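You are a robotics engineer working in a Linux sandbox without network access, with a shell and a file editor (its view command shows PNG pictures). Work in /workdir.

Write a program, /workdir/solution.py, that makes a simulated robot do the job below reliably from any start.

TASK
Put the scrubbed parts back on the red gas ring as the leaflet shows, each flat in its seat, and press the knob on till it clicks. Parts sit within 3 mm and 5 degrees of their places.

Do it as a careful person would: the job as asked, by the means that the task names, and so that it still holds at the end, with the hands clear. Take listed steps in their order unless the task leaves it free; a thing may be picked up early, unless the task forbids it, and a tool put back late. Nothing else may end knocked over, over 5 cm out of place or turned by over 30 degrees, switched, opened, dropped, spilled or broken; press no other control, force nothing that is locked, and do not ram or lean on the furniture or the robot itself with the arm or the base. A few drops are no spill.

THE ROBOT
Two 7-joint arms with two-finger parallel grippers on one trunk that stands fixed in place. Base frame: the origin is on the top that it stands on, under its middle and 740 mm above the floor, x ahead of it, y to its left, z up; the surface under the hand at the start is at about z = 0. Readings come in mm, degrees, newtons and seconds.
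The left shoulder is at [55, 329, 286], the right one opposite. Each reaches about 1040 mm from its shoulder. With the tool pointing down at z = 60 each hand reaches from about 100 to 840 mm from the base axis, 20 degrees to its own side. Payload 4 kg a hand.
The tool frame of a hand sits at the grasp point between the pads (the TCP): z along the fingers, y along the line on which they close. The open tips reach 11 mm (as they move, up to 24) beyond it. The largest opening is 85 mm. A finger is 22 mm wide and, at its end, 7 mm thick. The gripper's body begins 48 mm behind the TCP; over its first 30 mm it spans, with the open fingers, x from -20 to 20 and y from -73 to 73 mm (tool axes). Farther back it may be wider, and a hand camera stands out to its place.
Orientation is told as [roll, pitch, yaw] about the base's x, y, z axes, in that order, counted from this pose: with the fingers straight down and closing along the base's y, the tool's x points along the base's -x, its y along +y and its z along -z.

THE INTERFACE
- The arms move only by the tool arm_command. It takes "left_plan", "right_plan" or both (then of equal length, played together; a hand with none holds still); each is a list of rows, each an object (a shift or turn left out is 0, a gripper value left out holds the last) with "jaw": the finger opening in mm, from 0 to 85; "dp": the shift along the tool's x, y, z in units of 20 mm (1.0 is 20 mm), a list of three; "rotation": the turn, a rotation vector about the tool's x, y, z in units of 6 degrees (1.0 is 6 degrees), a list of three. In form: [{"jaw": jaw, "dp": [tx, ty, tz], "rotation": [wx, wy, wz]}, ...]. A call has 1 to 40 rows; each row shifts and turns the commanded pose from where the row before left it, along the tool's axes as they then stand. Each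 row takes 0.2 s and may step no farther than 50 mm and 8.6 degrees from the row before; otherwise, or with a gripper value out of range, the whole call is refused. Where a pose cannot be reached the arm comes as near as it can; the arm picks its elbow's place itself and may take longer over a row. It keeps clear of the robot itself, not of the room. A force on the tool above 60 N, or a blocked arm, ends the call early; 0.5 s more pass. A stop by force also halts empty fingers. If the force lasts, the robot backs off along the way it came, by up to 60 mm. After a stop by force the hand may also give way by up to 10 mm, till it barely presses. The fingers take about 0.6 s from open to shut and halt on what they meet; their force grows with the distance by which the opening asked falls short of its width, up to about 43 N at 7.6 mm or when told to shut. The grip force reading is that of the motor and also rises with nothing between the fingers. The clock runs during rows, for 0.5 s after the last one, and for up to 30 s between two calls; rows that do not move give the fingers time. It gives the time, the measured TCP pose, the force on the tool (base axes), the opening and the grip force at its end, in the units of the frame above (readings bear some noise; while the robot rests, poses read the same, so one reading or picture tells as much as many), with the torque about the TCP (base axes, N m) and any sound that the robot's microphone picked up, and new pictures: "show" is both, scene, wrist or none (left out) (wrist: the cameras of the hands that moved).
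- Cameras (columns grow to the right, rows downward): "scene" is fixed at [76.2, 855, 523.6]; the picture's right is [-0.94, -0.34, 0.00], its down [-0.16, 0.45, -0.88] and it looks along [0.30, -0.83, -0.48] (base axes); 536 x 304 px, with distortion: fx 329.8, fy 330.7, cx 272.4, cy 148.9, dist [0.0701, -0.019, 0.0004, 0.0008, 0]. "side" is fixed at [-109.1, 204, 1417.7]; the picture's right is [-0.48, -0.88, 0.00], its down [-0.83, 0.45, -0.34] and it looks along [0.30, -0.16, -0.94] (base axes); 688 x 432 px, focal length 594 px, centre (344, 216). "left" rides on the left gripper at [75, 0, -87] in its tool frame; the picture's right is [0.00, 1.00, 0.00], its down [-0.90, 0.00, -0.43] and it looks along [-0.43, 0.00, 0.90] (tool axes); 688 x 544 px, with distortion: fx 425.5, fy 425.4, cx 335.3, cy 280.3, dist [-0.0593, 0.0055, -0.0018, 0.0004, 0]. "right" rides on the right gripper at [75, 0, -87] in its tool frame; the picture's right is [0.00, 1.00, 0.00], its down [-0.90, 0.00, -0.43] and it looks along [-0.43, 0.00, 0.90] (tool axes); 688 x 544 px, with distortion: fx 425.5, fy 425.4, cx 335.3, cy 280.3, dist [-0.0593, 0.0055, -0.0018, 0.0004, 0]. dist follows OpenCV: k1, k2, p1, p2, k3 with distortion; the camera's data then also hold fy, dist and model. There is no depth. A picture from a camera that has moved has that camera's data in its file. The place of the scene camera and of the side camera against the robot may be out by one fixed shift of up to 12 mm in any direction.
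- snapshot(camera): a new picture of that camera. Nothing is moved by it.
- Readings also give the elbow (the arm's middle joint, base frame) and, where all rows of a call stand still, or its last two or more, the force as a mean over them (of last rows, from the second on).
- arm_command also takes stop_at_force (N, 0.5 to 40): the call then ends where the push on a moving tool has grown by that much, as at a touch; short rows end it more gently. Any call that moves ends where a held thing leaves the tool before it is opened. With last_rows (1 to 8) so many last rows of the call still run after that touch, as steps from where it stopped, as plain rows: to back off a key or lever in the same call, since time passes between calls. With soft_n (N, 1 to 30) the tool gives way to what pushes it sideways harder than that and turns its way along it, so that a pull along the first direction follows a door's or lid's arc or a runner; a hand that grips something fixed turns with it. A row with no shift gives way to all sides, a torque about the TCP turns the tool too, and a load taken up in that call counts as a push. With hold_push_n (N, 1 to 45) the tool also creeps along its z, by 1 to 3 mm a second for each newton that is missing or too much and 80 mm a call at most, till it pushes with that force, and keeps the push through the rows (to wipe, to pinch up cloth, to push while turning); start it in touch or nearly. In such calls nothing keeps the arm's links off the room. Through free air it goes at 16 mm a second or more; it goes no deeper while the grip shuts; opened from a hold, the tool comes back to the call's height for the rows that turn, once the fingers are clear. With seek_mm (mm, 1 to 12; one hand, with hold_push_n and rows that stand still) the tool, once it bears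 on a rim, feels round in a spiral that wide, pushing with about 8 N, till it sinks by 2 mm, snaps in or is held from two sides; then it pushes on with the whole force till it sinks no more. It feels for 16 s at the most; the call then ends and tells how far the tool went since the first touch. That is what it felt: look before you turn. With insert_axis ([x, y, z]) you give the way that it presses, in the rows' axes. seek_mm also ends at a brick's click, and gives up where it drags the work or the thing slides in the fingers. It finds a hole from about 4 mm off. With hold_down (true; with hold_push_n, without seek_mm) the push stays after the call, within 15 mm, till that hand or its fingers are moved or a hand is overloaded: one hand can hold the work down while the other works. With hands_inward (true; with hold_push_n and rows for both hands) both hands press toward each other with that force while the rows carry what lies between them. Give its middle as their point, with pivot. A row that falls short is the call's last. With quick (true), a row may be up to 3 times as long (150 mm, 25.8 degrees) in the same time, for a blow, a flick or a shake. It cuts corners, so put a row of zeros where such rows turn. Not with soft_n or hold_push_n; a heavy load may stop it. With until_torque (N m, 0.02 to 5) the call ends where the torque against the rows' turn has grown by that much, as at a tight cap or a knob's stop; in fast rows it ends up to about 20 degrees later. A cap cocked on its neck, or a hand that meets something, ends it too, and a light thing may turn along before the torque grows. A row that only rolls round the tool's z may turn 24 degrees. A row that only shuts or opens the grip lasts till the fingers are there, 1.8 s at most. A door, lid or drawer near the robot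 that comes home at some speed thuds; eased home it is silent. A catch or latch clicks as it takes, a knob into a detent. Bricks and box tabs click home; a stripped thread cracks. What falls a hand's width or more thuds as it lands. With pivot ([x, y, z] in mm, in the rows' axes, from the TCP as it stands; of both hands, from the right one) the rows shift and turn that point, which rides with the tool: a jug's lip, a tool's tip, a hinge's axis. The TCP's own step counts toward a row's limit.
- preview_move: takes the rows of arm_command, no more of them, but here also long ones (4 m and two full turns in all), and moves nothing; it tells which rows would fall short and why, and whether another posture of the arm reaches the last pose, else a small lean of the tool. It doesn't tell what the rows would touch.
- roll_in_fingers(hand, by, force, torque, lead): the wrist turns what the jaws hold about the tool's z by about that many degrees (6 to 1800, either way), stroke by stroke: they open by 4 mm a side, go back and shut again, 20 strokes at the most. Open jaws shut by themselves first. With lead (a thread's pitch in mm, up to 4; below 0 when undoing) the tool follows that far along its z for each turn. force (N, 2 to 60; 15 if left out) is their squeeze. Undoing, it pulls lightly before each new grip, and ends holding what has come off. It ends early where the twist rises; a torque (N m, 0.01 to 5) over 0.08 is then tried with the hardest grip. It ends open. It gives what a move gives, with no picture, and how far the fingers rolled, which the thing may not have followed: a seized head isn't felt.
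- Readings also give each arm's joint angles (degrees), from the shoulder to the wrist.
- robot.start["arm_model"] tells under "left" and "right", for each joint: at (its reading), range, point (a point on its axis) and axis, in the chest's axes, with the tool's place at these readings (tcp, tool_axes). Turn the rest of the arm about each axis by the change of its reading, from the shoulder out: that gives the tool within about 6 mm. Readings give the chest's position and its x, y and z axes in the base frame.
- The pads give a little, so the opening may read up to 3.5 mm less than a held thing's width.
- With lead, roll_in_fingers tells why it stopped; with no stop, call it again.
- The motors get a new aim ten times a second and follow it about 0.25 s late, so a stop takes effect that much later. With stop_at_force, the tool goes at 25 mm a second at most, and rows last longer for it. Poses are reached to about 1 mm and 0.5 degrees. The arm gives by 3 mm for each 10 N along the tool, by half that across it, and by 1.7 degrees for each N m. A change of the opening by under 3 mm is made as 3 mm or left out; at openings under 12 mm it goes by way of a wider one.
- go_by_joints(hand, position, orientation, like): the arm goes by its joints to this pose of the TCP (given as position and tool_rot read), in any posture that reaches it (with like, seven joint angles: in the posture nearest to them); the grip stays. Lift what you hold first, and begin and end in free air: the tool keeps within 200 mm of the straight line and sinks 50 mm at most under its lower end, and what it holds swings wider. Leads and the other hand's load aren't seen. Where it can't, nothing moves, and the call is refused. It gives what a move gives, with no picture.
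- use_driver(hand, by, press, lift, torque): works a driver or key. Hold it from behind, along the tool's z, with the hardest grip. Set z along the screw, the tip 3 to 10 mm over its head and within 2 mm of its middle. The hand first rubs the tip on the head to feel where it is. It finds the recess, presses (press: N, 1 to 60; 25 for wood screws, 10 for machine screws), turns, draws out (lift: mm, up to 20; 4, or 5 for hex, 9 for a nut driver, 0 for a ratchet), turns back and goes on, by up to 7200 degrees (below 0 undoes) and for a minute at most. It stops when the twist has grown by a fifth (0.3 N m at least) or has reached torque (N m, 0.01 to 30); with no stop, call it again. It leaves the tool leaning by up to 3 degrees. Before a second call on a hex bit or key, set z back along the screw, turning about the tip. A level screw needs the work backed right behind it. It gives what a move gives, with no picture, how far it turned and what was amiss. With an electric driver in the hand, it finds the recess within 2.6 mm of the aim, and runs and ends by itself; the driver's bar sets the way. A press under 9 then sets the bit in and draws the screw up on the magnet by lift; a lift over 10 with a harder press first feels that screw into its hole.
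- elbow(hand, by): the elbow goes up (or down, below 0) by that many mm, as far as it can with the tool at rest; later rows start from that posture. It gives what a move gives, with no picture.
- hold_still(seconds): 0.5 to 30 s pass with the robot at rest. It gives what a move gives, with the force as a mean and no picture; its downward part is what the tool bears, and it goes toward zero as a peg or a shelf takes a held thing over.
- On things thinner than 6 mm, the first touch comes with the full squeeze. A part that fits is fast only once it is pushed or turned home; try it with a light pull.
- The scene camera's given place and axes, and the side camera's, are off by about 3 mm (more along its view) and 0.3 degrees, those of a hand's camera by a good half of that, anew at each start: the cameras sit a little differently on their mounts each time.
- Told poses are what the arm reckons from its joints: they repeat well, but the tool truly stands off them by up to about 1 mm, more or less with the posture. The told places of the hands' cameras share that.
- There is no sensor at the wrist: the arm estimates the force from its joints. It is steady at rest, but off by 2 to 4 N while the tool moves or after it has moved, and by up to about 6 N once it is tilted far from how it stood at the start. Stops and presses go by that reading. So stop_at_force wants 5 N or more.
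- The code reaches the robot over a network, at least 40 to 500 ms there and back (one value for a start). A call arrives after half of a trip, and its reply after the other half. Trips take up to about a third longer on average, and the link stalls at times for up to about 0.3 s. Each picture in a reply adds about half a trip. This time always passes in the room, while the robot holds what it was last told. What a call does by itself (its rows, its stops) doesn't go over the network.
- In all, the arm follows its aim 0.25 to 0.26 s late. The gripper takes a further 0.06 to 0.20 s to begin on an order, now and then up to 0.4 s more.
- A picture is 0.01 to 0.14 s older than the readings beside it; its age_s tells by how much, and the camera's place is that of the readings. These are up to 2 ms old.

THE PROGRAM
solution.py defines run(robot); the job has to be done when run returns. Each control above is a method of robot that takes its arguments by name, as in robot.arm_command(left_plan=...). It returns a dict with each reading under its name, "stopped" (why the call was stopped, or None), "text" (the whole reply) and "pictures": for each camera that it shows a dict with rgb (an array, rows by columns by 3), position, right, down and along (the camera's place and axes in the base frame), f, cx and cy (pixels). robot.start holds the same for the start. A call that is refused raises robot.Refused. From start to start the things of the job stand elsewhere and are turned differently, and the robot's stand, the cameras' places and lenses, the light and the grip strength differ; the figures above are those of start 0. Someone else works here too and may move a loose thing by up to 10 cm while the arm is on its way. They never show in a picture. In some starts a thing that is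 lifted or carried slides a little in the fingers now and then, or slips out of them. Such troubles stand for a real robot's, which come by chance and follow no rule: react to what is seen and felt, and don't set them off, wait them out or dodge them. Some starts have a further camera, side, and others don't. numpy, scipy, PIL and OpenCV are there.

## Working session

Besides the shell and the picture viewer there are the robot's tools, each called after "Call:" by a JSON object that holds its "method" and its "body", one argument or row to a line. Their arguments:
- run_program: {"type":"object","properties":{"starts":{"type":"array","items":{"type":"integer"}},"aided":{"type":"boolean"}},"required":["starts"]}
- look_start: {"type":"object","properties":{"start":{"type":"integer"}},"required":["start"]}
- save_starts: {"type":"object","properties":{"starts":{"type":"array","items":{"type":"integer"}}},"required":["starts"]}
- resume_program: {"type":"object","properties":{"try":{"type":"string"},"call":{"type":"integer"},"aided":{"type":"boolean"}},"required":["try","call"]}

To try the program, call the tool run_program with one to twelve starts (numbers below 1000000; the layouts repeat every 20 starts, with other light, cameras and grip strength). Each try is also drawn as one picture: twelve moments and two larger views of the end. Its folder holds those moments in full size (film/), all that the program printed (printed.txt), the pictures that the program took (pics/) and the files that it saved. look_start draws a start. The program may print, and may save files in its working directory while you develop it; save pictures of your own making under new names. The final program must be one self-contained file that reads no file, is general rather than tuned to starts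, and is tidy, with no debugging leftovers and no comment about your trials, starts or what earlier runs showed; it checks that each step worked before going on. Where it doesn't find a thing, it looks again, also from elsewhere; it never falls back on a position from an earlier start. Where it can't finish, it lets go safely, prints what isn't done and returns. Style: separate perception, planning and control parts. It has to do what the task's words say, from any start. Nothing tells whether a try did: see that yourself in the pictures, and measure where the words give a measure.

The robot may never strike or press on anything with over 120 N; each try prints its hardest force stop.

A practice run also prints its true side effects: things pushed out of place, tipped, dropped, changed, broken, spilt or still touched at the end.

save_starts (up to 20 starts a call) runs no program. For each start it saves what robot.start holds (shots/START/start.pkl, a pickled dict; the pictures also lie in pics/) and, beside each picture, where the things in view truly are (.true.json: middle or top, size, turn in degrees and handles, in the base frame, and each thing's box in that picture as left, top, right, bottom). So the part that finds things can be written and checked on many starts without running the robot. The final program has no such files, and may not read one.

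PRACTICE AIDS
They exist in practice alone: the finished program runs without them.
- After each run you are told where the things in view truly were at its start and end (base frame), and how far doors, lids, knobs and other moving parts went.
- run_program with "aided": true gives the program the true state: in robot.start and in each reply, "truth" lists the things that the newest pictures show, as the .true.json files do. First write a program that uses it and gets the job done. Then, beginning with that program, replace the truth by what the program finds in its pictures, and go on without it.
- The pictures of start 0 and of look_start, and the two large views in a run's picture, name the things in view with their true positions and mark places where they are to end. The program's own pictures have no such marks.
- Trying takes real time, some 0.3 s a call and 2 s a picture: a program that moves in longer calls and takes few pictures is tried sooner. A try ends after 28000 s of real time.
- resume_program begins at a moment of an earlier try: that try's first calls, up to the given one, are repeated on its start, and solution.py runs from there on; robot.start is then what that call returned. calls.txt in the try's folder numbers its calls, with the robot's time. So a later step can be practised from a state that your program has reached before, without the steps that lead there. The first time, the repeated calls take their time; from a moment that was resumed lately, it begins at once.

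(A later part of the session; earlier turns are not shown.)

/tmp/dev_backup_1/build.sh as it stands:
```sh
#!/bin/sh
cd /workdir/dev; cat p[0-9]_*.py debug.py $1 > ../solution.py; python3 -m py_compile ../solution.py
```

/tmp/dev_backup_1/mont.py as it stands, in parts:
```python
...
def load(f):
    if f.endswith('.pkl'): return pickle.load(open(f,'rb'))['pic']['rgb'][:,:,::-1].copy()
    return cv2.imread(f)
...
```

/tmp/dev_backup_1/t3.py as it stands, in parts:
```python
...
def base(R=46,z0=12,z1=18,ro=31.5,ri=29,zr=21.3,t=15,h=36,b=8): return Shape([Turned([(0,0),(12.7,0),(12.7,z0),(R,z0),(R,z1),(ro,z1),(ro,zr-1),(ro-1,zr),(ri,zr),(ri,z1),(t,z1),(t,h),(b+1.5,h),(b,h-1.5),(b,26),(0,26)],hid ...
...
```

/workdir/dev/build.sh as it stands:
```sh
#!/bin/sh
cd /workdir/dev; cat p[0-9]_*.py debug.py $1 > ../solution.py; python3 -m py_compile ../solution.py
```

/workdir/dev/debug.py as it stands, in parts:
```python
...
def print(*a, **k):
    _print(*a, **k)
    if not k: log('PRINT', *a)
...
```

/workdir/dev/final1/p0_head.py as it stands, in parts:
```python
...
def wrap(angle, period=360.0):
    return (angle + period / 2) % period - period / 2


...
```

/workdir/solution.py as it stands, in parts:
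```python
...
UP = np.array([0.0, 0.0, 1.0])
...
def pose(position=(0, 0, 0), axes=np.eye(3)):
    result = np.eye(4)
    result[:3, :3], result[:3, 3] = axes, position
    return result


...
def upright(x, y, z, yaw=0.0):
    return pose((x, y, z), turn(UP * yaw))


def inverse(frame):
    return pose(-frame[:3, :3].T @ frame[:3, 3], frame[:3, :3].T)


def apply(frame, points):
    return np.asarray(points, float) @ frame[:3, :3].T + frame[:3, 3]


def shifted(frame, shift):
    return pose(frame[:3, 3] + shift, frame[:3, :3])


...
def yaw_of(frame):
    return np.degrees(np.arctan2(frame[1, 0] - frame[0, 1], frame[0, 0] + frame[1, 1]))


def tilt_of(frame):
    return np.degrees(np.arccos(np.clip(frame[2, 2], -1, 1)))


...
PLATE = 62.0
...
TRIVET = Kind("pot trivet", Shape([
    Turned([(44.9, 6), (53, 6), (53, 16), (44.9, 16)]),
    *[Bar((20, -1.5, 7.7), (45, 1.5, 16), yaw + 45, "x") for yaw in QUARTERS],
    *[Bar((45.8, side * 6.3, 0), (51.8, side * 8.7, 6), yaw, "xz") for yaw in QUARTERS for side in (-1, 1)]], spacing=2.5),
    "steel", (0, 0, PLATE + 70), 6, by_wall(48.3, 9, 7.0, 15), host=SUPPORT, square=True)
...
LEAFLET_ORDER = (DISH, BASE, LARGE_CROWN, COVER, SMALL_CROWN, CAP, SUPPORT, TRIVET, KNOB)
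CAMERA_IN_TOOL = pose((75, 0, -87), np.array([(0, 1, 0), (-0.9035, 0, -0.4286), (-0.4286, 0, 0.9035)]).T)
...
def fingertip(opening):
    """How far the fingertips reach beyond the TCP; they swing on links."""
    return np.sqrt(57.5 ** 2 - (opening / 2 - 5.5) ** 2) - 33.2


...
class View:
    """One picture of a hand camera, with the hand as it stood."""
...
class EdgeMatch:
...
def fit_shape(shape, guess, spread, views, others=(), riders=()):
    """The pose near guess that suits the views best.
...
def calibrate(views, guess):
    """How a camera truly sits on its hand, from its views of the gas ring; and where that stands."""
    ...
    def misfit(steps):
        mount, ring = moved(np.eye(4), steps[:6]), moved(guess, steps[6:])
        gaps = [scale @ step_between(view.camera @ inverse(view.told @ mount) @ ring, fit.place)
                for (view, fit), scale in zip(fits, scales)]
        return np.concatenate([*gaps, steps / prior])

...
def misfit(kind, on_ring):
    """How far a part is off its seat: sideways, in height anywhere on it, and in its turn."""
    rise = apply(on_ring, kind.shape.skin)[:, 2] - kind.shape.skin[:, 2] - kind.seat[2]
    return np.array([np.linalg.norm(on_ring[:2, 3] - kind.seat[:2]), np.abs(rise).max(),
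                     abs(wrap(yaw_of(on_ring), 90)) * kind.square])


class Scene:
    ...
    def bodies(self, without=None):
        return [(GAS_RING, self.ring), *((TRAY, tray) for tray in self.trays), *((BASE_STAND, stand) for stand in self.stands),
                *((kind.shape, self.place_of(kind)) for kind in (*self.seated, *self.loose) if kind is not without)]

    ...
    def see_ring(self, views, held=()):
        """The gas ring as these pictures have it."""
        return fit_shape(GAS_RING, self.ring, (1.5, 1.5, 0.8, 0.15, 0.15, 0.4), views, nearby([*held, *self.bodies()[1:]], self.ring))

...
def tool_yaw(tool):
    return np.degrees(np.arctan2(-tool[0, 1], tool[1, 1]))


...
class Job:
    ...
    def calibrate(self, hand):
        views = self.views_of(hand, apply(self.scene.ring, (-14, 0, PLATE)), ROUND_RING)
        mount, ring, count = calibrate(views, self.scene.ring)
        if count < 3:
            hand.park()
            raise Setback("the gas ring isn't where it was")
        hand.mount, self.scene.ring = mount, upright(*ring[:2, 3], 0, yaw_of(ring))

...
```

View /workdir/dev/m_127.png

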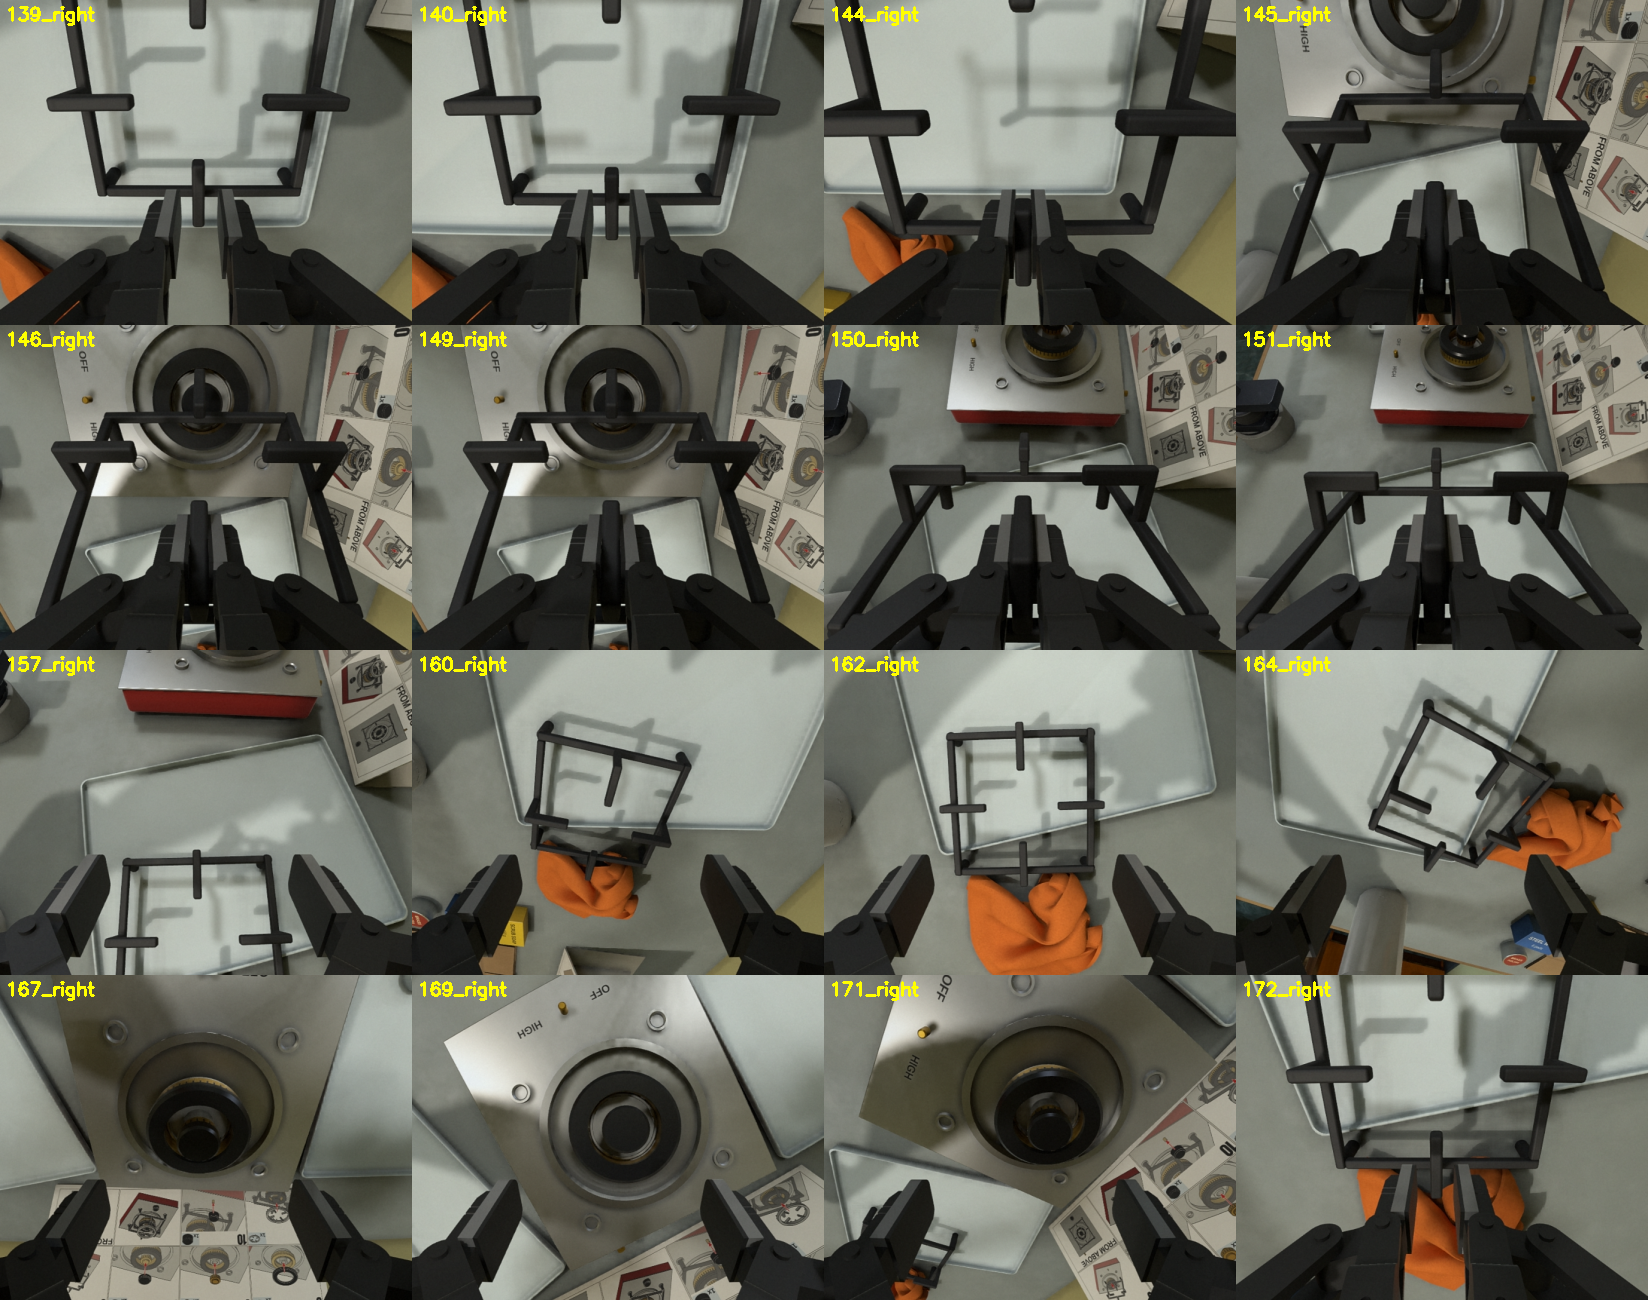

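View /workdir/dev/m_123.png

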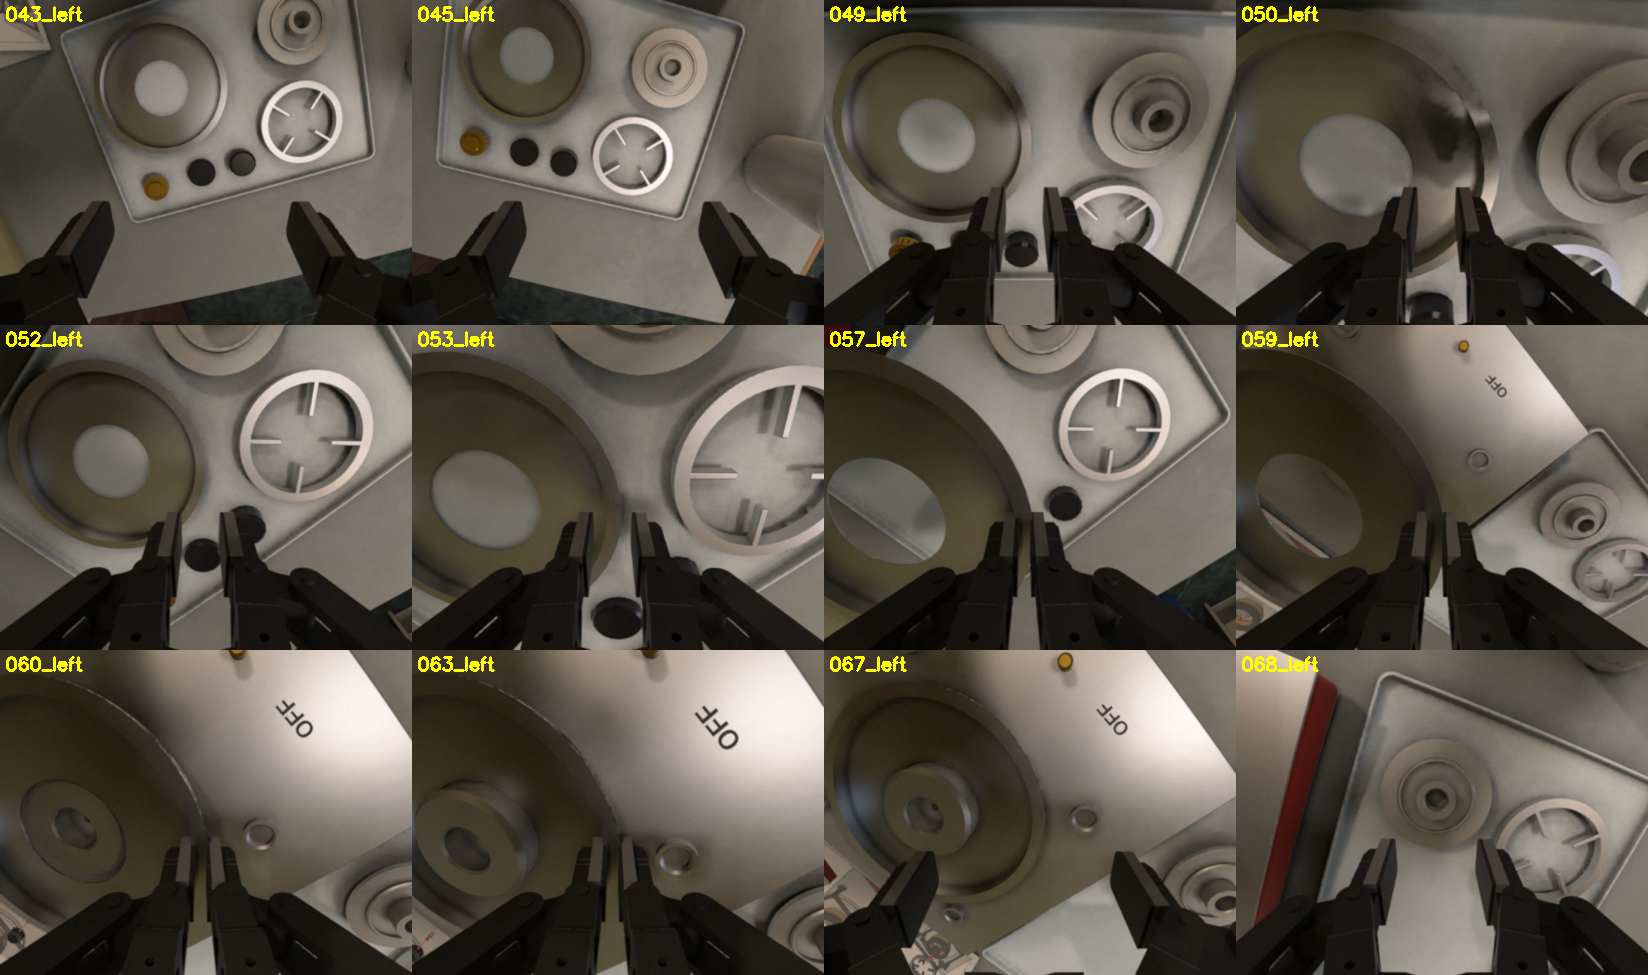

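View /workdir/dev/m_120.png

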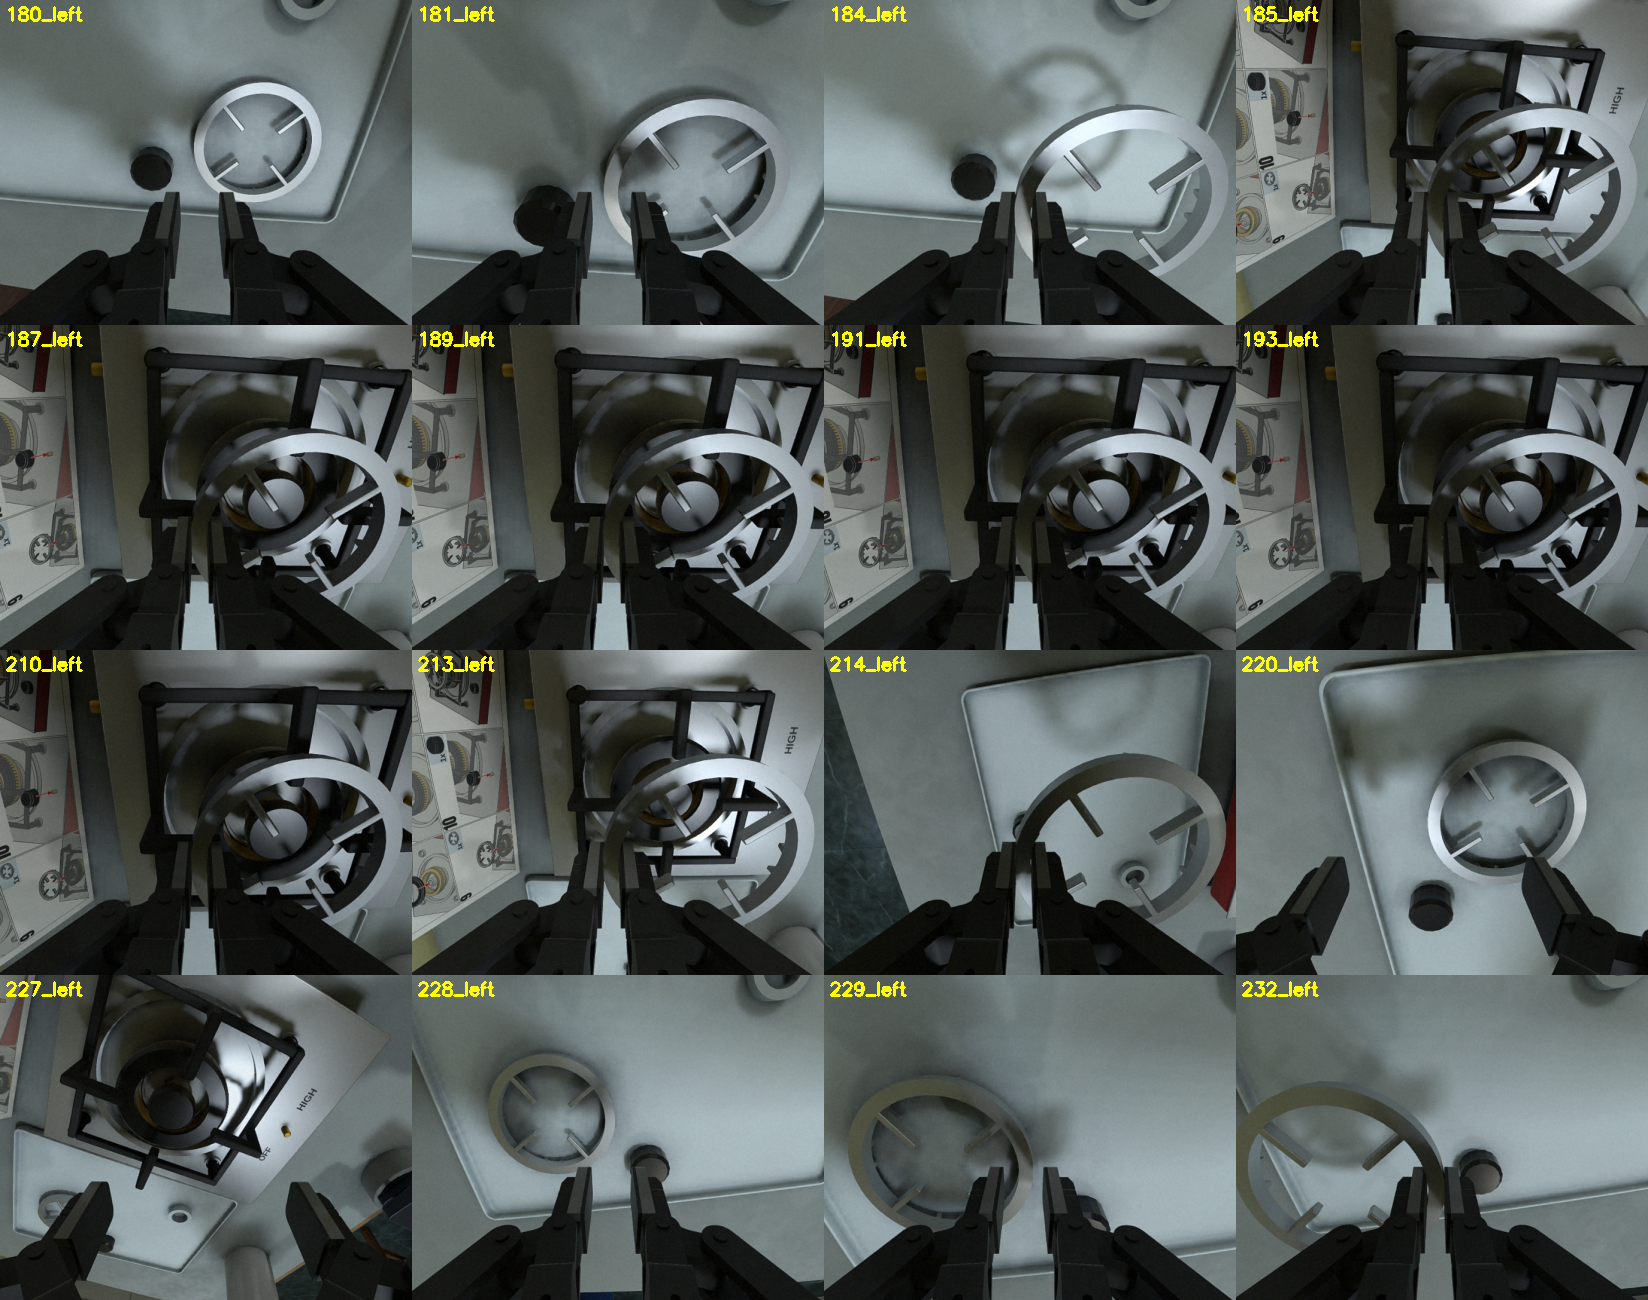

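```bash
cd /workdir/dev; mkdir -p final2; cp p[0-9]_*.py final2/; cp ../solution.py final2/solution_final2.py; cat debug.py; sh build.sh
```

```text
import pickle as _pickle, time as _time
np.set_printoptions(precision=2, suppress=True, linewidth=250)
_count = [0]
def log(*a):
    with open('log.txt', 'a') as f: print(*a, file=f)
_print = print
def print(*a, **k):
    _print(*a, **k)
    if not k: log('PRINT', *a)
def log(*a):
    with open('log.txt', 'a') as f: _print(*a, file=f)
def desc(T): return f"{T[:3,3]} yaw {yaw_of(T):.2f} tilt {tilt_of(T):.2f}"
_JOB = []
_init = Job.__init__
def _keep(self, robot): _init(self, robot); _JOB.append(self)
Job.__init__ = _keep
def _truths(reply):
    t = reply.get('truth') or []; t = t['things'] if isinstance(t, dict) else t
    return {x['name']: x for x in t if 'centre' in x}
_look = Hand.look
def _saving_look(self, *a, **k):
    view = _look(self, *a, **k)
    pic = dict(self.reply['pictures'][self.name]); pic['rgb'] = cv2.imencode('.png', pic['rgb'])[1]
    _count[0] += 1
    view.number = _count[0]; job = _JOB[-1]; sc = job.scene
    state = dict(ring=sc.ring, trays=sc.trays, stands=sc.stands, loose={k.name: p for k, p in sc.loose.items()}, seated={k.name: p for k, p in sc.seated.items()},
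                 last_seen={k.name: p for k, p in sc.last_seen.items()}, clicked=sc.clicked)
    _pickle.dump(dict(pic=pic, tool=self.tool, opening=self.opening, mount=self.mount, hand=self.name, time=self.reply['time'], truth=self.reply.get('truth'), state=state), open(f'v{_count[0]:03d}.pkl', 'wb'))
    t = _truths(self.reply).get(job.handled.name) if job.handled else None
    log(f'  [view {_count[0]} {self.name} t={self.reply["time"]} cpu={_time.process_time():.0f}]', f'TRUE {job.handled.name} {t["centre"]} tilt {t.get("tilt")}' if t else '')
    return view
Hand.look = _saving_look
_move = Hand.move
def _loud(self, *goals, **options):
    want = goals[-1] if goals else self.tool
    ok = _move(self, *goals, **options)
    log(f'  [{self.name[0]} t={self.reply["time"]}', self.reading('position'), self.reading('tool_rot'), 'err', np.round(step_between(want, self.tool), 1).tolist(), 'F', self.reading('ft_force'), 'jaw', self.opening, self.reading('gripper_force'),
          'J', np.round(self.reading('joint angles')).astype(int).tolist(), (self.reply['stopped'] or '')[:90], self.reply.get('heard') or '', ']')
    return ok
Hand.move = _loud
_fit_part = Scene.fit_part
def _loud_fit(self, kind, guess, spread, views):
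    fit = _fit_part(self, kind, guess, spread, views)
    if fit.score > .4 or spread[0] != 3: log('    fit', kind.name, round(fit.score, 2), round(fit.proof, 2), round(fit.merit), desc(fit.place), step_between(guess, fit.place))
    return fit
Scene.fit_part = _loud_fit
_see_held = Scene.see_held
def _loud_held(self, kind, grip, view, guess):
    fit = _see_held(self, kind, grip, view, guess)
    log('    held', kind.name, round(fit.score, 2), desc(fit.place), step_between(guess, fit.place))
    return fit
Scene.see_held = _loud_held
_see_ring = Scene.see_ring
def _loud_ring(self, *a, **k):
    fit = _see_ring(self, *a, **k)
    log('    ring', round(fit.score, 2), step_between(self.ring, fit.place))
    return fit
Scene.see_ring = _loud_ring
_misfit = misfit
def misfit(kind, on_ring):
    r = _misfit(kind, on_ring)
    if r[0] < 8: log('    misfit', kind.name, r, on_ring[:3, 3] - kind.seat)
    return r
_plan_pick = plan_pick
def plan_pick(kind, scene, hands, failures, to_seat):
    t = _time.process_time(); p = _plan_pick(kind, scene, hands, failures, to_seat)
    if p is None: log('PLAN', kind.name, 'NONE', to_seat)
    else:
        tool = scene.place_of(kind) @ p.take
        log('PLAN', kind.name, p.hand.name, 'part', desc(scene.place_of(kind)), f'tool yaw {tool_yaw(tool):.0f} slant {180 - tilt_of(tool):.0f} lean {180 - tilt_of(p.take):.0f} open {p.opening}', to_seat, f'{_time.process_time() - t:.1f}s')
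    return p
def _announce(name):
    f = getattr(Job, name)
    def g(self, *a, **k):
        log('==', name, *[x.name if isinstance(x, (Kind, Hand)) else x.kind.name for x in a if isinstance(x, (Kind, Hand, Transfer))])
        return f(self, *a, **k)
    setattr(Job, name, g)
for _n in 'prepare survey search inspect install put_aside lift lower press_knob release set_down hand_over'.split(): _announce(_n)
_book = Scene.book
def _loud_book(self, kind, place):
    log('  BOOK', kind.name, desc(place)); _book(self, kind, place)
Scene.book = _loud_book
_step = Job.step
def _capped(self):
    if max(h.reply['time'] for h in self.hands) > 2000: raise Stuck('DEV time cap')
    return _step(self)
Job.step = _capped
```

Call:
{"method": "run_program", "body": {
  "starts": [120,137,127],
  "aided": true
}}

```text
start 120: the program ran to its end; ended at 396 s after 164 calls; force stops 0; side effects: none; picture: runs/024_start120/film.png
truly, at the start (base frame, mm): gas ring middle [366.0, 14.0, 40.0], turned -85.0 degrees; drip dish middle [434.0, 295.0, 11.0], turned -85.0 degrees; burner base middle [258.0, 254.0, 22.0], turned -85.0 degrees; large crown middle [270.0, -284.0, 13.0], turned -76.0 degrees; cover ring middle [300.0, -405.0, 9.0], turned -76.0 degrees; small crown middle [470.0, 422.0, 17.0], turned -85.0 degrees; burner cap middle [405.0, 416.0, 9.0], turned -85.0 degrees; pan support middle [458.0, -305.0, 42.0], turned -76.0 degrees; pot trivet middle [263.0, 373.0, 12.0], turned -85.0 degrees; control knob middle [348.0, 411.0, 14.0], turned -85.0 degrees; gas ring leaflet middle [649.0, -14.0, 133.0], turned -90.0 degrees; burner tray middle [353.0, 323.0, 9.0], turned -85.0 degrees; trivet tray middle [388.0, -322.0, 7.0], turned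 -76.0 degrees
truly, at the end (base frame, mm): gas ring middle [366.0, 14.0, 40.0], turned -85.0 degrees; drip dish middle [380.0, 15.0, 69.0], turned -85.0 degrees; burner base middle [379.0, 15.0, 84.0], turned -86.0 degrees; large crown middle [380.0, 15.0, 94.0], turned -85.0 degrees; cover ring middle [379.0, 15.0, 104.0], turned -84.0 degrees; small crown middle [380.0, 15.0, 105.0], turned -85.0 degrees; burner cap middle [381.0, 15.0, 118.0], turned -85.0 degrees; pan support middle [380.0, 15.0, 100.0], turned -85.0 degrees; pot trivet middle [380.0, 15.0, 140.0], turned -85.0 degrees; control knob middle [250.0, 4.0, 72.0], turned -85.0 degrees; orange cloth middle [363.0, -570.0, 26.0], its own corners [[437.0, -607.0, 3.0], [354.0, -523.0, 3.0], [266.0, -515.0, 3.0], [362.0, -694.0, 3.0]], 28% lying open; burner tray middle [353.0, 323.0, 9.0], turned -85.0 degrees; trivet tray middle [388.0, -322.0, 7.0], turned -76.0 degrees; soap box middle [230.0, -740.0, 17.0], turned -86.0 degrees; steel wool box middle [140.0, -740.0, 20.0], turned -93.0 degrees; polish tin middle [50.0, -750.0, 16.0], turned -90.0 degrees
All parts are seated and the knob has clicked on.

start 137: the program ran to its end; ended at 555 s after 219 calls; force stops 0; side effects: none; picture: runs/024_start137/film.png
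truly, at the start (base frame, mm): gas ring middle [310.0, 50.0, 40.0], turned -90.0 degrees; drip dish middle [398.0, 325.0, 11.0], turned -90.0 degrees; burner base middle [220.0, 300.0, 22.0], turned -90.0 degrees; large crown middle [209.0, -209.0, 13.0], turned -82.0 degrees; cover ring middle [225.0, -333.0, 9.0], turned -82.0 degrees; small crown middle [445.0, 448.0, 17.0], turned -90.0 degrees; burner cap middle [380.0, 448.0, 9.0], turned -90.0 degrees; pan support middle [393.0, -249.0, 42.0], turned -82.0 degrees; pot trivet middle [235.0, 418.0, 12.0], turned -90.0 degrees; control knob middle [323.0, 448.0, 14.0], turned -90.0 degrees; gas ring leaflet middle [599.0, 36.0, 133.0], turned -90.0 degrees; burner tray middle [320.0, 360.0, 9.0], turned -90.0 degrees; door lever middle [722.0, 862.0, 281.0], turned to -0.0 degrees (shut 0.0, open 40.0)
truly, at the end (base frame, mm): gas ring middle [310.0, 50.0, 40.0], turned -90.0 degrees; drip dish middle [325.0, 50.0, 69.0], turned -90.0 degrees; burner base middle [324.0, 50.0, 84.0], turned -90.0 degrees; large crown middle [324.0, 50.0, 94.0], turned -93.0 degrees; cover ring middle [324.0, 51.0, 104.0], turned 1.0 degrees; small crown middle [324.0, 50.0, 105.0], turned -85.0 degrees; burner cap middle [325.0, 50.0, 118.0], turned -86.0 degrees; pan support middle [324.0, 50.0, 100.0], turned -90.0 degrees; pot trivet middle [324.0, 50.0, 140.0], turned -89.0 degrees; control knob middle [194.0, 50.0, 72.0], turned -92.0 degrees; orange cloth middle [313.0, -520.0, 26.0], its own corners [[387.0, -557.0, 3.0], [304.0, -473.0, 3.0], [216.0, -465.0, 3.0], [312.0, -644.0, 3.0]], 28% lying open; burner tray middle [320.0, 360.0, 9.0], turned -90.0 degrees; soap box middle [180.0, -690.0, 17.0], turned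 -86.0 degrees; trivet tray middle [321.0, -259.0, 7.0], turned -82.0 degrees; steel wool box middle [90.0, -690.0, 20.0], turned -93.0 degrees
truly, parts that move: door lever turns from 0 (shut) to 40 (open) degrees: -0 at the start, -0 to -0 on the way, -0 at the end
Setback: stopped in row 6 (left hand): the held thing left the tool; the commanded pose is now the measured one
Setback: stopped in row 4 (left hand): the held thing left the tool; the commanded pose is now the measured one
All parts are seated and the knob has clicked on.

start 127: the program ran to its end; ended at 458 s after 178 calls; force stops 0; side effects: none; picture: runs/024_start127/film.png
truly, at the start (base frame, mm): gas ring middle [373.0, 116.0, 40.0], turned -93.0 degrees; drip dish middle [430.0, 372.0, 11.0], turned -90.0 degrees; burner base middle [252.0, 345.0, 22.0], turned -90.0 degrees; large crown middle [256.0, -180.0, 13.0], turned -76.0 degrees; cover ring middle [287.0, -301.0, 9.0], turned -76.0 degrees; small crown middle [476.0, 495.0, 17.0], turned -90.0 degrees; burner cap middle [411.0, 495.0, 9.0], turned -90.0 degrees; pan support middle [443.0, -199.0, 42.0], turned -76.0 degrees; pot trivet middle [266.0, 464.0, 12.0], turned -90.0 degrees; control knob middle [354.0, 494.0, 14.0], turned -90.0 degrees; burner tray middle [352.0, 406.0, 9.0], turned -90.0 degrees; gas ring leaflet middle [649.0, 86.0, 133.0], turned -90.0 degrees; trivet tray middle [374.0, -217.0, 7.0], turned -76.0 degrees
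truly, at the end (base frame, mm): gas ring middle [373.0, 116.0, 40.0], turned -93.0 degrees; drip dish middle [387.0, 116.0, 69.0], turned -92.0 degrees; burner base middle [387.0, 115.0, 84.0], turned -92.0 degrees; large crown middle [387.0, 116.0, 94.0], turned -91.0 degrees; cover ring middle [387.0, 116.0, 104.0], turned -91.0 degrees; small crown middle [388.0, 116.0, 105.0], turned -93.0 degrees; burner cap middle [388.0, 115.0, 118.0], turned -99.0 degrees; pan support middle [387.0, 115.0, 100.0], turned -93.0 degrees; pot trivet middle [388.0, 115.0, 140.0], turned -92.0 degrees; control knob middle [257.0, 122.0, 72.0], turned -92.0 degrees; orange cloth middle [363.0, -470.0, 26.0], its own corners [[437.0, -507.0, 3.0], [354.0, -423.0, 3.0], [266.0, -415.0, 3.0], [362.0, -594.0, 3.0]], 28% lying open; burner tray middle [352.0, 406.0, 9.0], turned -90.0 degrees; soap box middle [230.0, -640.0, 17.0], turned -86.0 degrees; steel wool box middle [140.0, -640.0, 20.0], turned -93.0 degrees; trivet tray middle [374.0, -217.0, 7.0], turned -76.0 degrees; polish tin middle [50.0, -650.0, 16.0], turned -90.0 degrees
Setback: stopped in row 5 (right hand): the held thing left the tool; the commanded pose is now the measured one
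All parts are seated and the knob has clicked on.
```

```bash
cd /workdir/dev; cat p[0-9]_*.py > ../solution.py; cat > t33.py <<'E'
import glob, json, sys
exec(''.join(open(f).read() for f in sorted(glob.glob('/workdir/dev/p[0-9]_*.py'))))
np.set_printoptions(precision=2, suppress=True, linewidth=220)
def view(r, n, opening, mount=np.eye(4)):
    f = glob.glob(f'/workdir/runs/{r}/pics/{n:03d}_*.png')[0]
    p = json.load(open(f[:-3] + 'json')); p['rgb'] = cv2.imread(f)[..., ::-1].copy()
    v = View(p, np.eye(4), opening, mount)
    return View(p, v.told @ inverse(CAMERA_IN_TOOL), opening, mount)
for r, (x, y, yaw), nums in (('023_start120', (366, 14, 5), [187,189,191,193,195,197,200,202,204,206,208,210]), ('022_start137', (310, 50, 0), [205,207,209,211,213,216,218,220,222,224,226,228])):
    ring = upright(x, y, 0, yaw) @ pose((14, 0, 0))
    mount, ring, c = calibrate([view(r, n, 85) for n in (30, 33, 35, 38, 40)], ring)
    sc = Scene(); sc.ring = upright(*ring[:2, 3], 0, yaw_of(ring))
    for k in LEAFLET_ORDER[:7]: sc.seated[k] = upright(*k.seat)
    print(r, c)
    for n in nums:
        v = view(r, n, 8, mount)
        tips = (v.tool @ pose((0, 0, fingertip(8))))[:3, 3]
        guess = sc.ring @ upright(0, 0, tips[2] - 7)
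        fit = max((fit_shape(TRIVET.shape, shifted(guess, UP * dz), (2, 2, 2, 3, 3, 2), [v], sc.bodies()) for dz in (-3, 0, 3)), key=lambda f: f.score)
        rg = sc.see_ring([v], [(TRIVET.shape, fit.place)])
        on = inverse(rg.place) @ fit.place
        print(n, 'score', round(fit.score, 2), round(rg.score, 2), 'misfit', misfit(TRIVET, on), 'pos', on[:3, 3] - TRIVET.seat, 'tilt', round(tilt_of(on), 1), 'tips on ring', apply(inverse(rg.place), tips) - (0, 0, PLATE + 75.7), 'on part', apply(inverse(fit.place), tips), 'slant', round(180 - tilt_of(v.tool), 1), 'yaw', round(tool_yaw(v.tool) - yaw_of(sc.ring)))
E
python3 t33.py
```

```text
023_start120 5
187 score 0.77 0.75 misfit [0.55 9.08 5.16] pos [-0.11  0.54  8.82] tilt 0.3 tips on ring [48.3   3.96 11.28] on part [47.87  7.76  8.39] slant 1.1 yaw 93
189 score 0.78 0.74 misfit [0.18 6.16 5.87] pos [0.04 0.18 5.82] tilt 0.4 tips on ring [48.51  3.05  8.4 ] on part [47.88  7.86  8.44] slant 0.9 yaw 93
191 score 0.76 0.75 misfit [0.33 8.87 6.31] pos [0.26 0.21 8.74] tilt 0.1 tips on ring [48.7   2.42 11.35] on part [47.89  7.51  8.39] slant 0.7 yaw 92
193 score 0.78 0.74 misfit [0.62 6.04 6.62] pos [-0.32  0.53  5.81] tilt 0.3 tips on ring [48.18  2.66  8.37] on part [47.9   7.73  8.4 ] slant 0.7 yaw 92
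195 score 0.76 0.72 misfit [0.46 8.83 7.36] pos [ 0.29 -0.36  8.68] tilt 0.2 tips on ring [48.75  1.1  11.42] on part [47.88  7.67  8.38] slant 0.5 yaw 91
197 score 0.69 0.73 misfit [0.93 6.2  1.21] pos [0.64 0.68 5.93] tilt 0.3 tips on ring [49.12  1.29  8.36] on part [48.43  1.65  8.33] slant 0.8 yaw 90
200 score 0.75 0.74 misfit [0.38 8.94 7.49] pos [0.12 0.36 8.52] tilt 0.4 tips on ring [48.56  1.83 11.64] on part [47.9   7.81  8.45] slant 0.3 yaw 91
202 score 0.78 0.74 misfit [1.43 6.28 7.42] pos [-1.14  0.86  6.25] tilt 0.0 tips on ring [47.13  1.98  8.37] on part [47.72  7.34  7.84] slant 0.6 yaw 91
204 score 0.68 0.74 misfit [0.95 8.96 0.72] pos [ 0.14 -0.94  8.86] tilt 0.1 tips on ring [48.6   0.51 11.43] on part [48.43  2.07  8.33] slant 0.5 yaw 91
206 score 0.69 0.74 misfit [2.27 6.03 0.57] pos [-0.11  2.27  5.87] tilt 0.2 tips on ring [48.31  4.12  8.25] on part [48.41  1.38  8.21] slant 0.4 yaw 91
208 score 0.76 0.73 misfit [0.2  9.19 7.43] pos [ 0.13 -0.15  9.01] tilt 0.2 tips on ring [48.59  1.27 11.69] on part [47.88  7.7   8.35] slant 0.3 yaw 91
210 score 0.68 0.72 misfit [0.85 5.96 0.93] pos [ 0.11 -0.84  5.8 ] tilt 0.2 tips on ring [48.64 -0.17  8.34] on part [48.49  1.46  8.38] slant 0.2 yaw 90
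022_start137 5
205 score 0.68 0.72 misfit [0.55 9.63 2.59] pos [ 0.54 -0.07  9.55] tilt 0.1 tips on ring [48.72  1.18 14.06] on part [48.06  3.43 10.28] slant 1.2 yaw 92
207 score 0.66 0.76 misfit [0.67 5.92 1.45] pos [ 0.14 -0.66  5.86] tilt 0.1 tips on ring [48.24  2.87 10.45] on part [47.99  4.75 10.31] slant 0.9 yaw 95
209 score 0.67 0.73 misfit [0.8  9.08 1.85] pos [0.8  0.11 8.99] tilt 0.1 tips on ring [48.72  5.12 13.44] on part [48.05  3.47 10.18] slant 0.9 yaw 97
211 score 0.68 0.74 misfit [0.23 5.89 3.69] pos [ 0.11 -0.21  5.76] tilt 0.1 tips on ring [48.12  4.82 10.31] on part [48.21  1.92 10.36] slant 0.9 yaw 97
213 score 0.66 0.75 misfit [1.   9.17 0.14] pos [0.93 0.39 9.08] tilt 0.1 tips on ring [48.92  5.43 13.67] on part [47.96  5.15 10.37] slant 0.9 yaw 97
216 score 0.66 0.75 misfit [1.1  5.91 1.18] pos [ 1.07 -0.25  5.87] tilt 0.0 tips on ring [49.2   2.82 10.38] on part [48.05  4.06 10.24] slant 0.6 yaw 94
218 score 0.65 0.74 misfit [0.9  8.48 0.84] pos [ 0.9  -0.07  8.29] tilt 0.2 tips on ring [48.93  3.85 13.  ] on part [48.01  4.62 10.24] slant 0.4 yaw 95
220 score 0.67 0.77 misfit [0.88 6.06 0.52] pos [-0.85  0.24  5.93] tilt 0.1 tips on ring [47.29  3.72 10.43] on part [48.09  3.94 10.31] slant 0.7 yaw 95
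222 score 0.66 0.74 misfit [0.47 9.15 1.84] pos [ 0.27 -0.38  9.01] tilt 0.2 tips on ring [48.42  3.09 13.54] on part [47.99  5.03 10.34] slant 0.8 yaw 95
224 score 0.67 0.75 misfit [0.78 5.88 0.93] pos [0.16 0.77 5.83] tilt 0.1 tips on ring [48.33  3.56 10.38] on part [48.21  2.02 10.28] slant 0.5 yaw 94
226 score 0.66 0.74 misfit [0.63 9.06 2.54] pos [ 0.63 -0.02  9.01] tilt 0.1 tips on ring [48.82  2.35 13.66] on part [48.05  4.5  10.3 ] slant 0.4 yaw 93
228 score 0.67 0.73 misfit [1.37 5.89 0.  ] pos [ 0.42 -1.31  5.84] tilt 0.0 tips on ring [48.66  0.65 10.44] on part [48.23  1.96 10.33] slant 0.3 yaw 93
```

```bash
cd /workdir/runs; for r in 024_start120 024_start137 024_start127; do echo == $r; awk '/== install pot trivet/{f=1} /== install control knob/{f=0} f' $r/log.txt | grep -E "PLAN|held|misfit|==" | cut -c1-190 | head -14; done
```

```text
== 024_start120
== install pot trivet
PLAN pot trivet left part [263.44 373.57   3.96] yaw 5.06 tilt 0.05 tool yaw 100 slant 0 lean 0 open 20.0 True 0.4s
== lift pot trivet
    held pot trivet 0.83 [263.24 372.01  82.23] yaw 5.98 tilt 0.44 [-0.47 -0.7  -0.5   0.06 -0.33  0.78]
    held pot trivet 0.78 [380.12  14.28 196.6 ] yaw 4.87 tilt 0.48 [ 0.07  0.2   0.33 -0.05 -0.1  -0.31]
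== lower pot trivet
    held pot trivet 0.76 [380.05  16.56 141.98] yaw 5.16 tilt 0.41 [ 0.17  0.43 -0.17 -0.06 -0.03  0.29]
    held pot trivet 0.79 [379.99  14.98 132.16] yaw 5.37 tilt 0.13 [-0.32 -0.48  0.05  0.1   0.12  0.21]
    misfit pot trivet [0.45 0.4  0.43] [ 0.3  -0.34 -0.19]
== release pot trivet
    misfit pot trivet [0.49 0.2  0.45] [ 0.24 -0.43 -0.08]
== 024_start137
== install pot trivet
PLAN pot trivet left part [235.29 417.83   3.31] yaw 0.07 tilt 0.11 tool yaw 90 slant 3 lean 3 open 20.0 True 0.5s
== lift pot trivet
    held pot trivet 0.87 [235.95 418.04  77.21] yaw 0.67 tilt 0.62 [ 0.22  0.17 -3.09 -0.09 -2.18  0.56]
    held pot trivet 0.78 [324.17  49.46 197.23] yaw 0.08 tilt 0.23 [ 0.18 -0.11  0.24 -0.12  0.04  0.21]
== lower pot trivet
    held pot trivet 0.82 [324.75  49.55 140.8 ] yaw -0.10 tilt 0.30 [-0.02 -0.11 -0.13  0.04  0.17 -0.17]
    held pot trivet 0.8 [324.39  50.14 131.88] yaw 0.49 tilt 0.08 [-0.15 -0.15  0.3   0.01  0.26 -0.01]
    misfit pot trivet [0.1  0.37 0.4 ] [-0.08  0.05 -0.27]
== release pot trivet
    misfit pot trivet [0.18 0.13 0.65] [-0.13 -0.12  0.07]
== 024_start127
== install pot trivet
PLAN pot trivet left part [266.25 462.68   3.57] yaw 0.88 tilt 0.02 tool yaw 81 slant 0 lean 0 open 20.0 True 0.3s
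== lift pot trivet
    held pot trivet 0.86 [266.21 463.49  81.8 ] yaw 0.24 tilt 0.33 [-0.56 -0.02 -0.77  0.14  0.14 -0.36]
    held pot trivet 0.82 [386.75 114.37 196.15] yaw -2.37 tilt 0.55 [ 0.1  -0.06 -0.22 -0.13 -0.24  0.09]
== lower pot trivet
    held pot trivet 0.8 [386.62 114.74 141.46] yaw -2.43 tilt 0.12 [ 0.21  0.34 -0.02  0.04 -0.14 -0.05]
    held pot trivet 0.82 [387.58 114.68 131.98] yaw -2.03 tilt 0.12 [ 0.14 -0.09  0.02  0.08 -0.   -0.11]
    misfit pot trivet [0.72 0.51 0.27] [ 0.69 -0.2  -0.37]
== release pot trivet
    misfit pot trivet [0.78 0.35 0.14] [ 0.59 -0.52 -0.1 ]
```

```bash
cd /workdir/dev; cat x3.py; python3 - <<'E'
s=open('/workdir/dev/t33.py').read()
a=s.index("        fit = max((fit_shape"); 
s=s[:a]+'''        base = max((fit_shape(TRIVET.shape, shifted(guess, UP * dz), (2, 2, 2, 3, 3, 2), [v], sc.bodies()) for dz in (-3, 0, 3)), key=lambda f: f.score)
        fits = [fit_shape(TRIVET.shape, base.place @ upright(0, 0, 0, y), (2, 2, 1, 2, 2, 1.5), [v], sc.bodies()) for y in range(-18, 19, 4)]
        print(n, ' '.join(f'{wrap(yaw_of(f.place) - yaw_of(sc.ring), 90):5.1f}:{f.score:.2f}' for f in fits))
'''
s=s.replace("[187,189,191,193,195,197,200,202,204,206,208,210]","[187,189,197,204,210]").replace("[205,207,209,211,213,216,218,220,222,224,226,228]","[205,207,213,222,228]")
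open('/workdir/dev/t34.py','w').write(s)
E
python3 t34.py
```

```text
def run(robot):
    first = _pickle.load(open('/workdir/shots/0/start.pkl', 'rb'))
    robot.start.setdefault('arm_model', first['arm_model'])
    job = Job(robot)
    h = job.hands[0]; job.handled = SUPPORT
    h.mount = _pickle.load(open('/workdir/runs/013_start22/v085.pkl', 'rb'))['mount']
    def state():
        v = h.look(); t = _truths(h.reply)['pan support']
        return v, t
    def trial(label, spot, floor, pitch, stride, n=3):
        v, t = state()
        if t['tilt'] > 2: print('tilted', t); return
        g = upright(*t['centre'][:2], t['foot_top_z'][0], wrap(t['yaw'] + 90, 90) - 90)
        g = fit_shape(SUPPORT.shape, g, (2, 2, .7, .3, .3, 1), [v]).place
        tool = g @ tool_on(Grip(((spot, 0),), 7.5, floor, 20, step=90), (spot, 0), pitch, 0)
        h.move(backed(tool, 45), stride=20, jaw=18.5); h.move(tool, stride=5, stop_at_force=10); h.set_jaw(0)
        out = [h.reading('gripper_force'), h.opening]
        for i in range(n):
            ok = h.move(shifted(tool, UP * 100), shifted(tool, (0, 100, 100)), shifted(tool, UP * 100), shifted(tool, UP * 50), stride=stride)
            if not ok: out.append('LOST'); break
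            t = state()[1]; out.append(t['tilt'])
            if t['tilt'] > 25: break
        h.move(shifted(tool, -UP * 0.5), stride=4); h.set_jaw(14); h.move(backed(tool, 50), stride=10)
        print(label, stride, out)
    for stride in (25, 10, 40, 10, 25):
        trial('A', 47, 56, 0, stride)
    for stride in (25, 40):
        trial('deep', 47, 48, 0, stride)
        trial('shallow', 47, 63, 0, stride)
        trial('tip', 43, 56, 0, stride)
        trial('pitch30', 47, 50, 30, stride)
    l = job.hands[1]
    tool = upright(352, 505, 4, 90) @ tool_on(KNOB.grip, (0, 0), 0, 0)
    l.move(*l.way_to(backed(tool, 40)), jaw=50); l.move(tool, stride=5); l.set_jaw(0); print('knob', l.reading('gripper_force'), l.opening); l.set_jaw(50); l.move(backed(tool, 40))
    tool = upright(262, 481, 4, 90) @ tool_on(TRIVET.grip, (0, 48.3), 0, 0)
    l.move(backed(tool, 40), jaw=20); l.move(tool, stride=5); l.set_jaw(0); print('trivet', l.reading('gripper_force'), l.opening); l.set_jaw(20); l.move(backed(tool, 40))
023_start120 5
187 -23.3:0.63 -19.2:0.64 -15.0:0.62 -11.0:0.66  -5.3:0.76  -5.3:0.77   0.2:0.69   4.7:0.63   8.5:0.62  14.4:0.62
189 -24.7:0.65 -20.5:0.65 -15.0:0.65 -11.4:0.67  -5.9:0.78  -5.8:0.78   0.7:0.69   3.9:0.65   9.7:0.64  12.2:0.65
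197 -19.8:0.65 -13.7:0.70  -8.5:0.80  -8.4:0.80  -7.9:0.78   1.6:0.66   4.9:0.66   8.8:0.64  13.3:0.65  17.8:0.66
204 -18.6:0.62 -13.3:0.67  -7.5:0.76  -7.5:0.77  -7.4:0.76   1.8:0.66   5.9:0.62  10.1:0.62  14.4:0.62  15.8:0.63
210 -19.4:0.66 -13.9:0.70  -8.4:0.79  -8.4:0.79  -8.4:0.79   2.3:0.67   4.4:0.65   8.9:0.65  13.3:0.64  18.6:0.66
022_start137 5
205 -20.3:0.66 -16.3:0.65 -12.5:0.66  -9.9:0.67  -4.2:0.68   0.2:0.67   6.4:0.80   6.4:0.80   6.4:0.80  15.4:0.65
207 -19.3:0.63 -16.2:0.63 -10.6:0.64  -5.5:0.67  -2.9:0.67   1.5:0.66   5.6:0.68   9.1:0.78   9.1:0.78  17.0:0.65
213 -18.1:0.64 -12.7:0.64 -11.2:0.65  -4.8:0.65  -4.1:0.66   1.6:0.65   7.1:0.67  10.8:0.80  10.9:0.80  18.9:0.67
222 -19.9:0.64 -14.0:0.63 -11.8:0.64  -8.1:0.66  -2.0:0.66   1.0:0.66   9.0:0.79   9.0:0.79   9.0:0.79  16.3:0.66
228 -16.3:0.65 -13.6:0.64  -9.6:0.67  -3.9:0.67  -2.3:0.67   7.2:0.80   7.3:0.80   7.3:0.80  12.3:0.67  18.5:0.65
```

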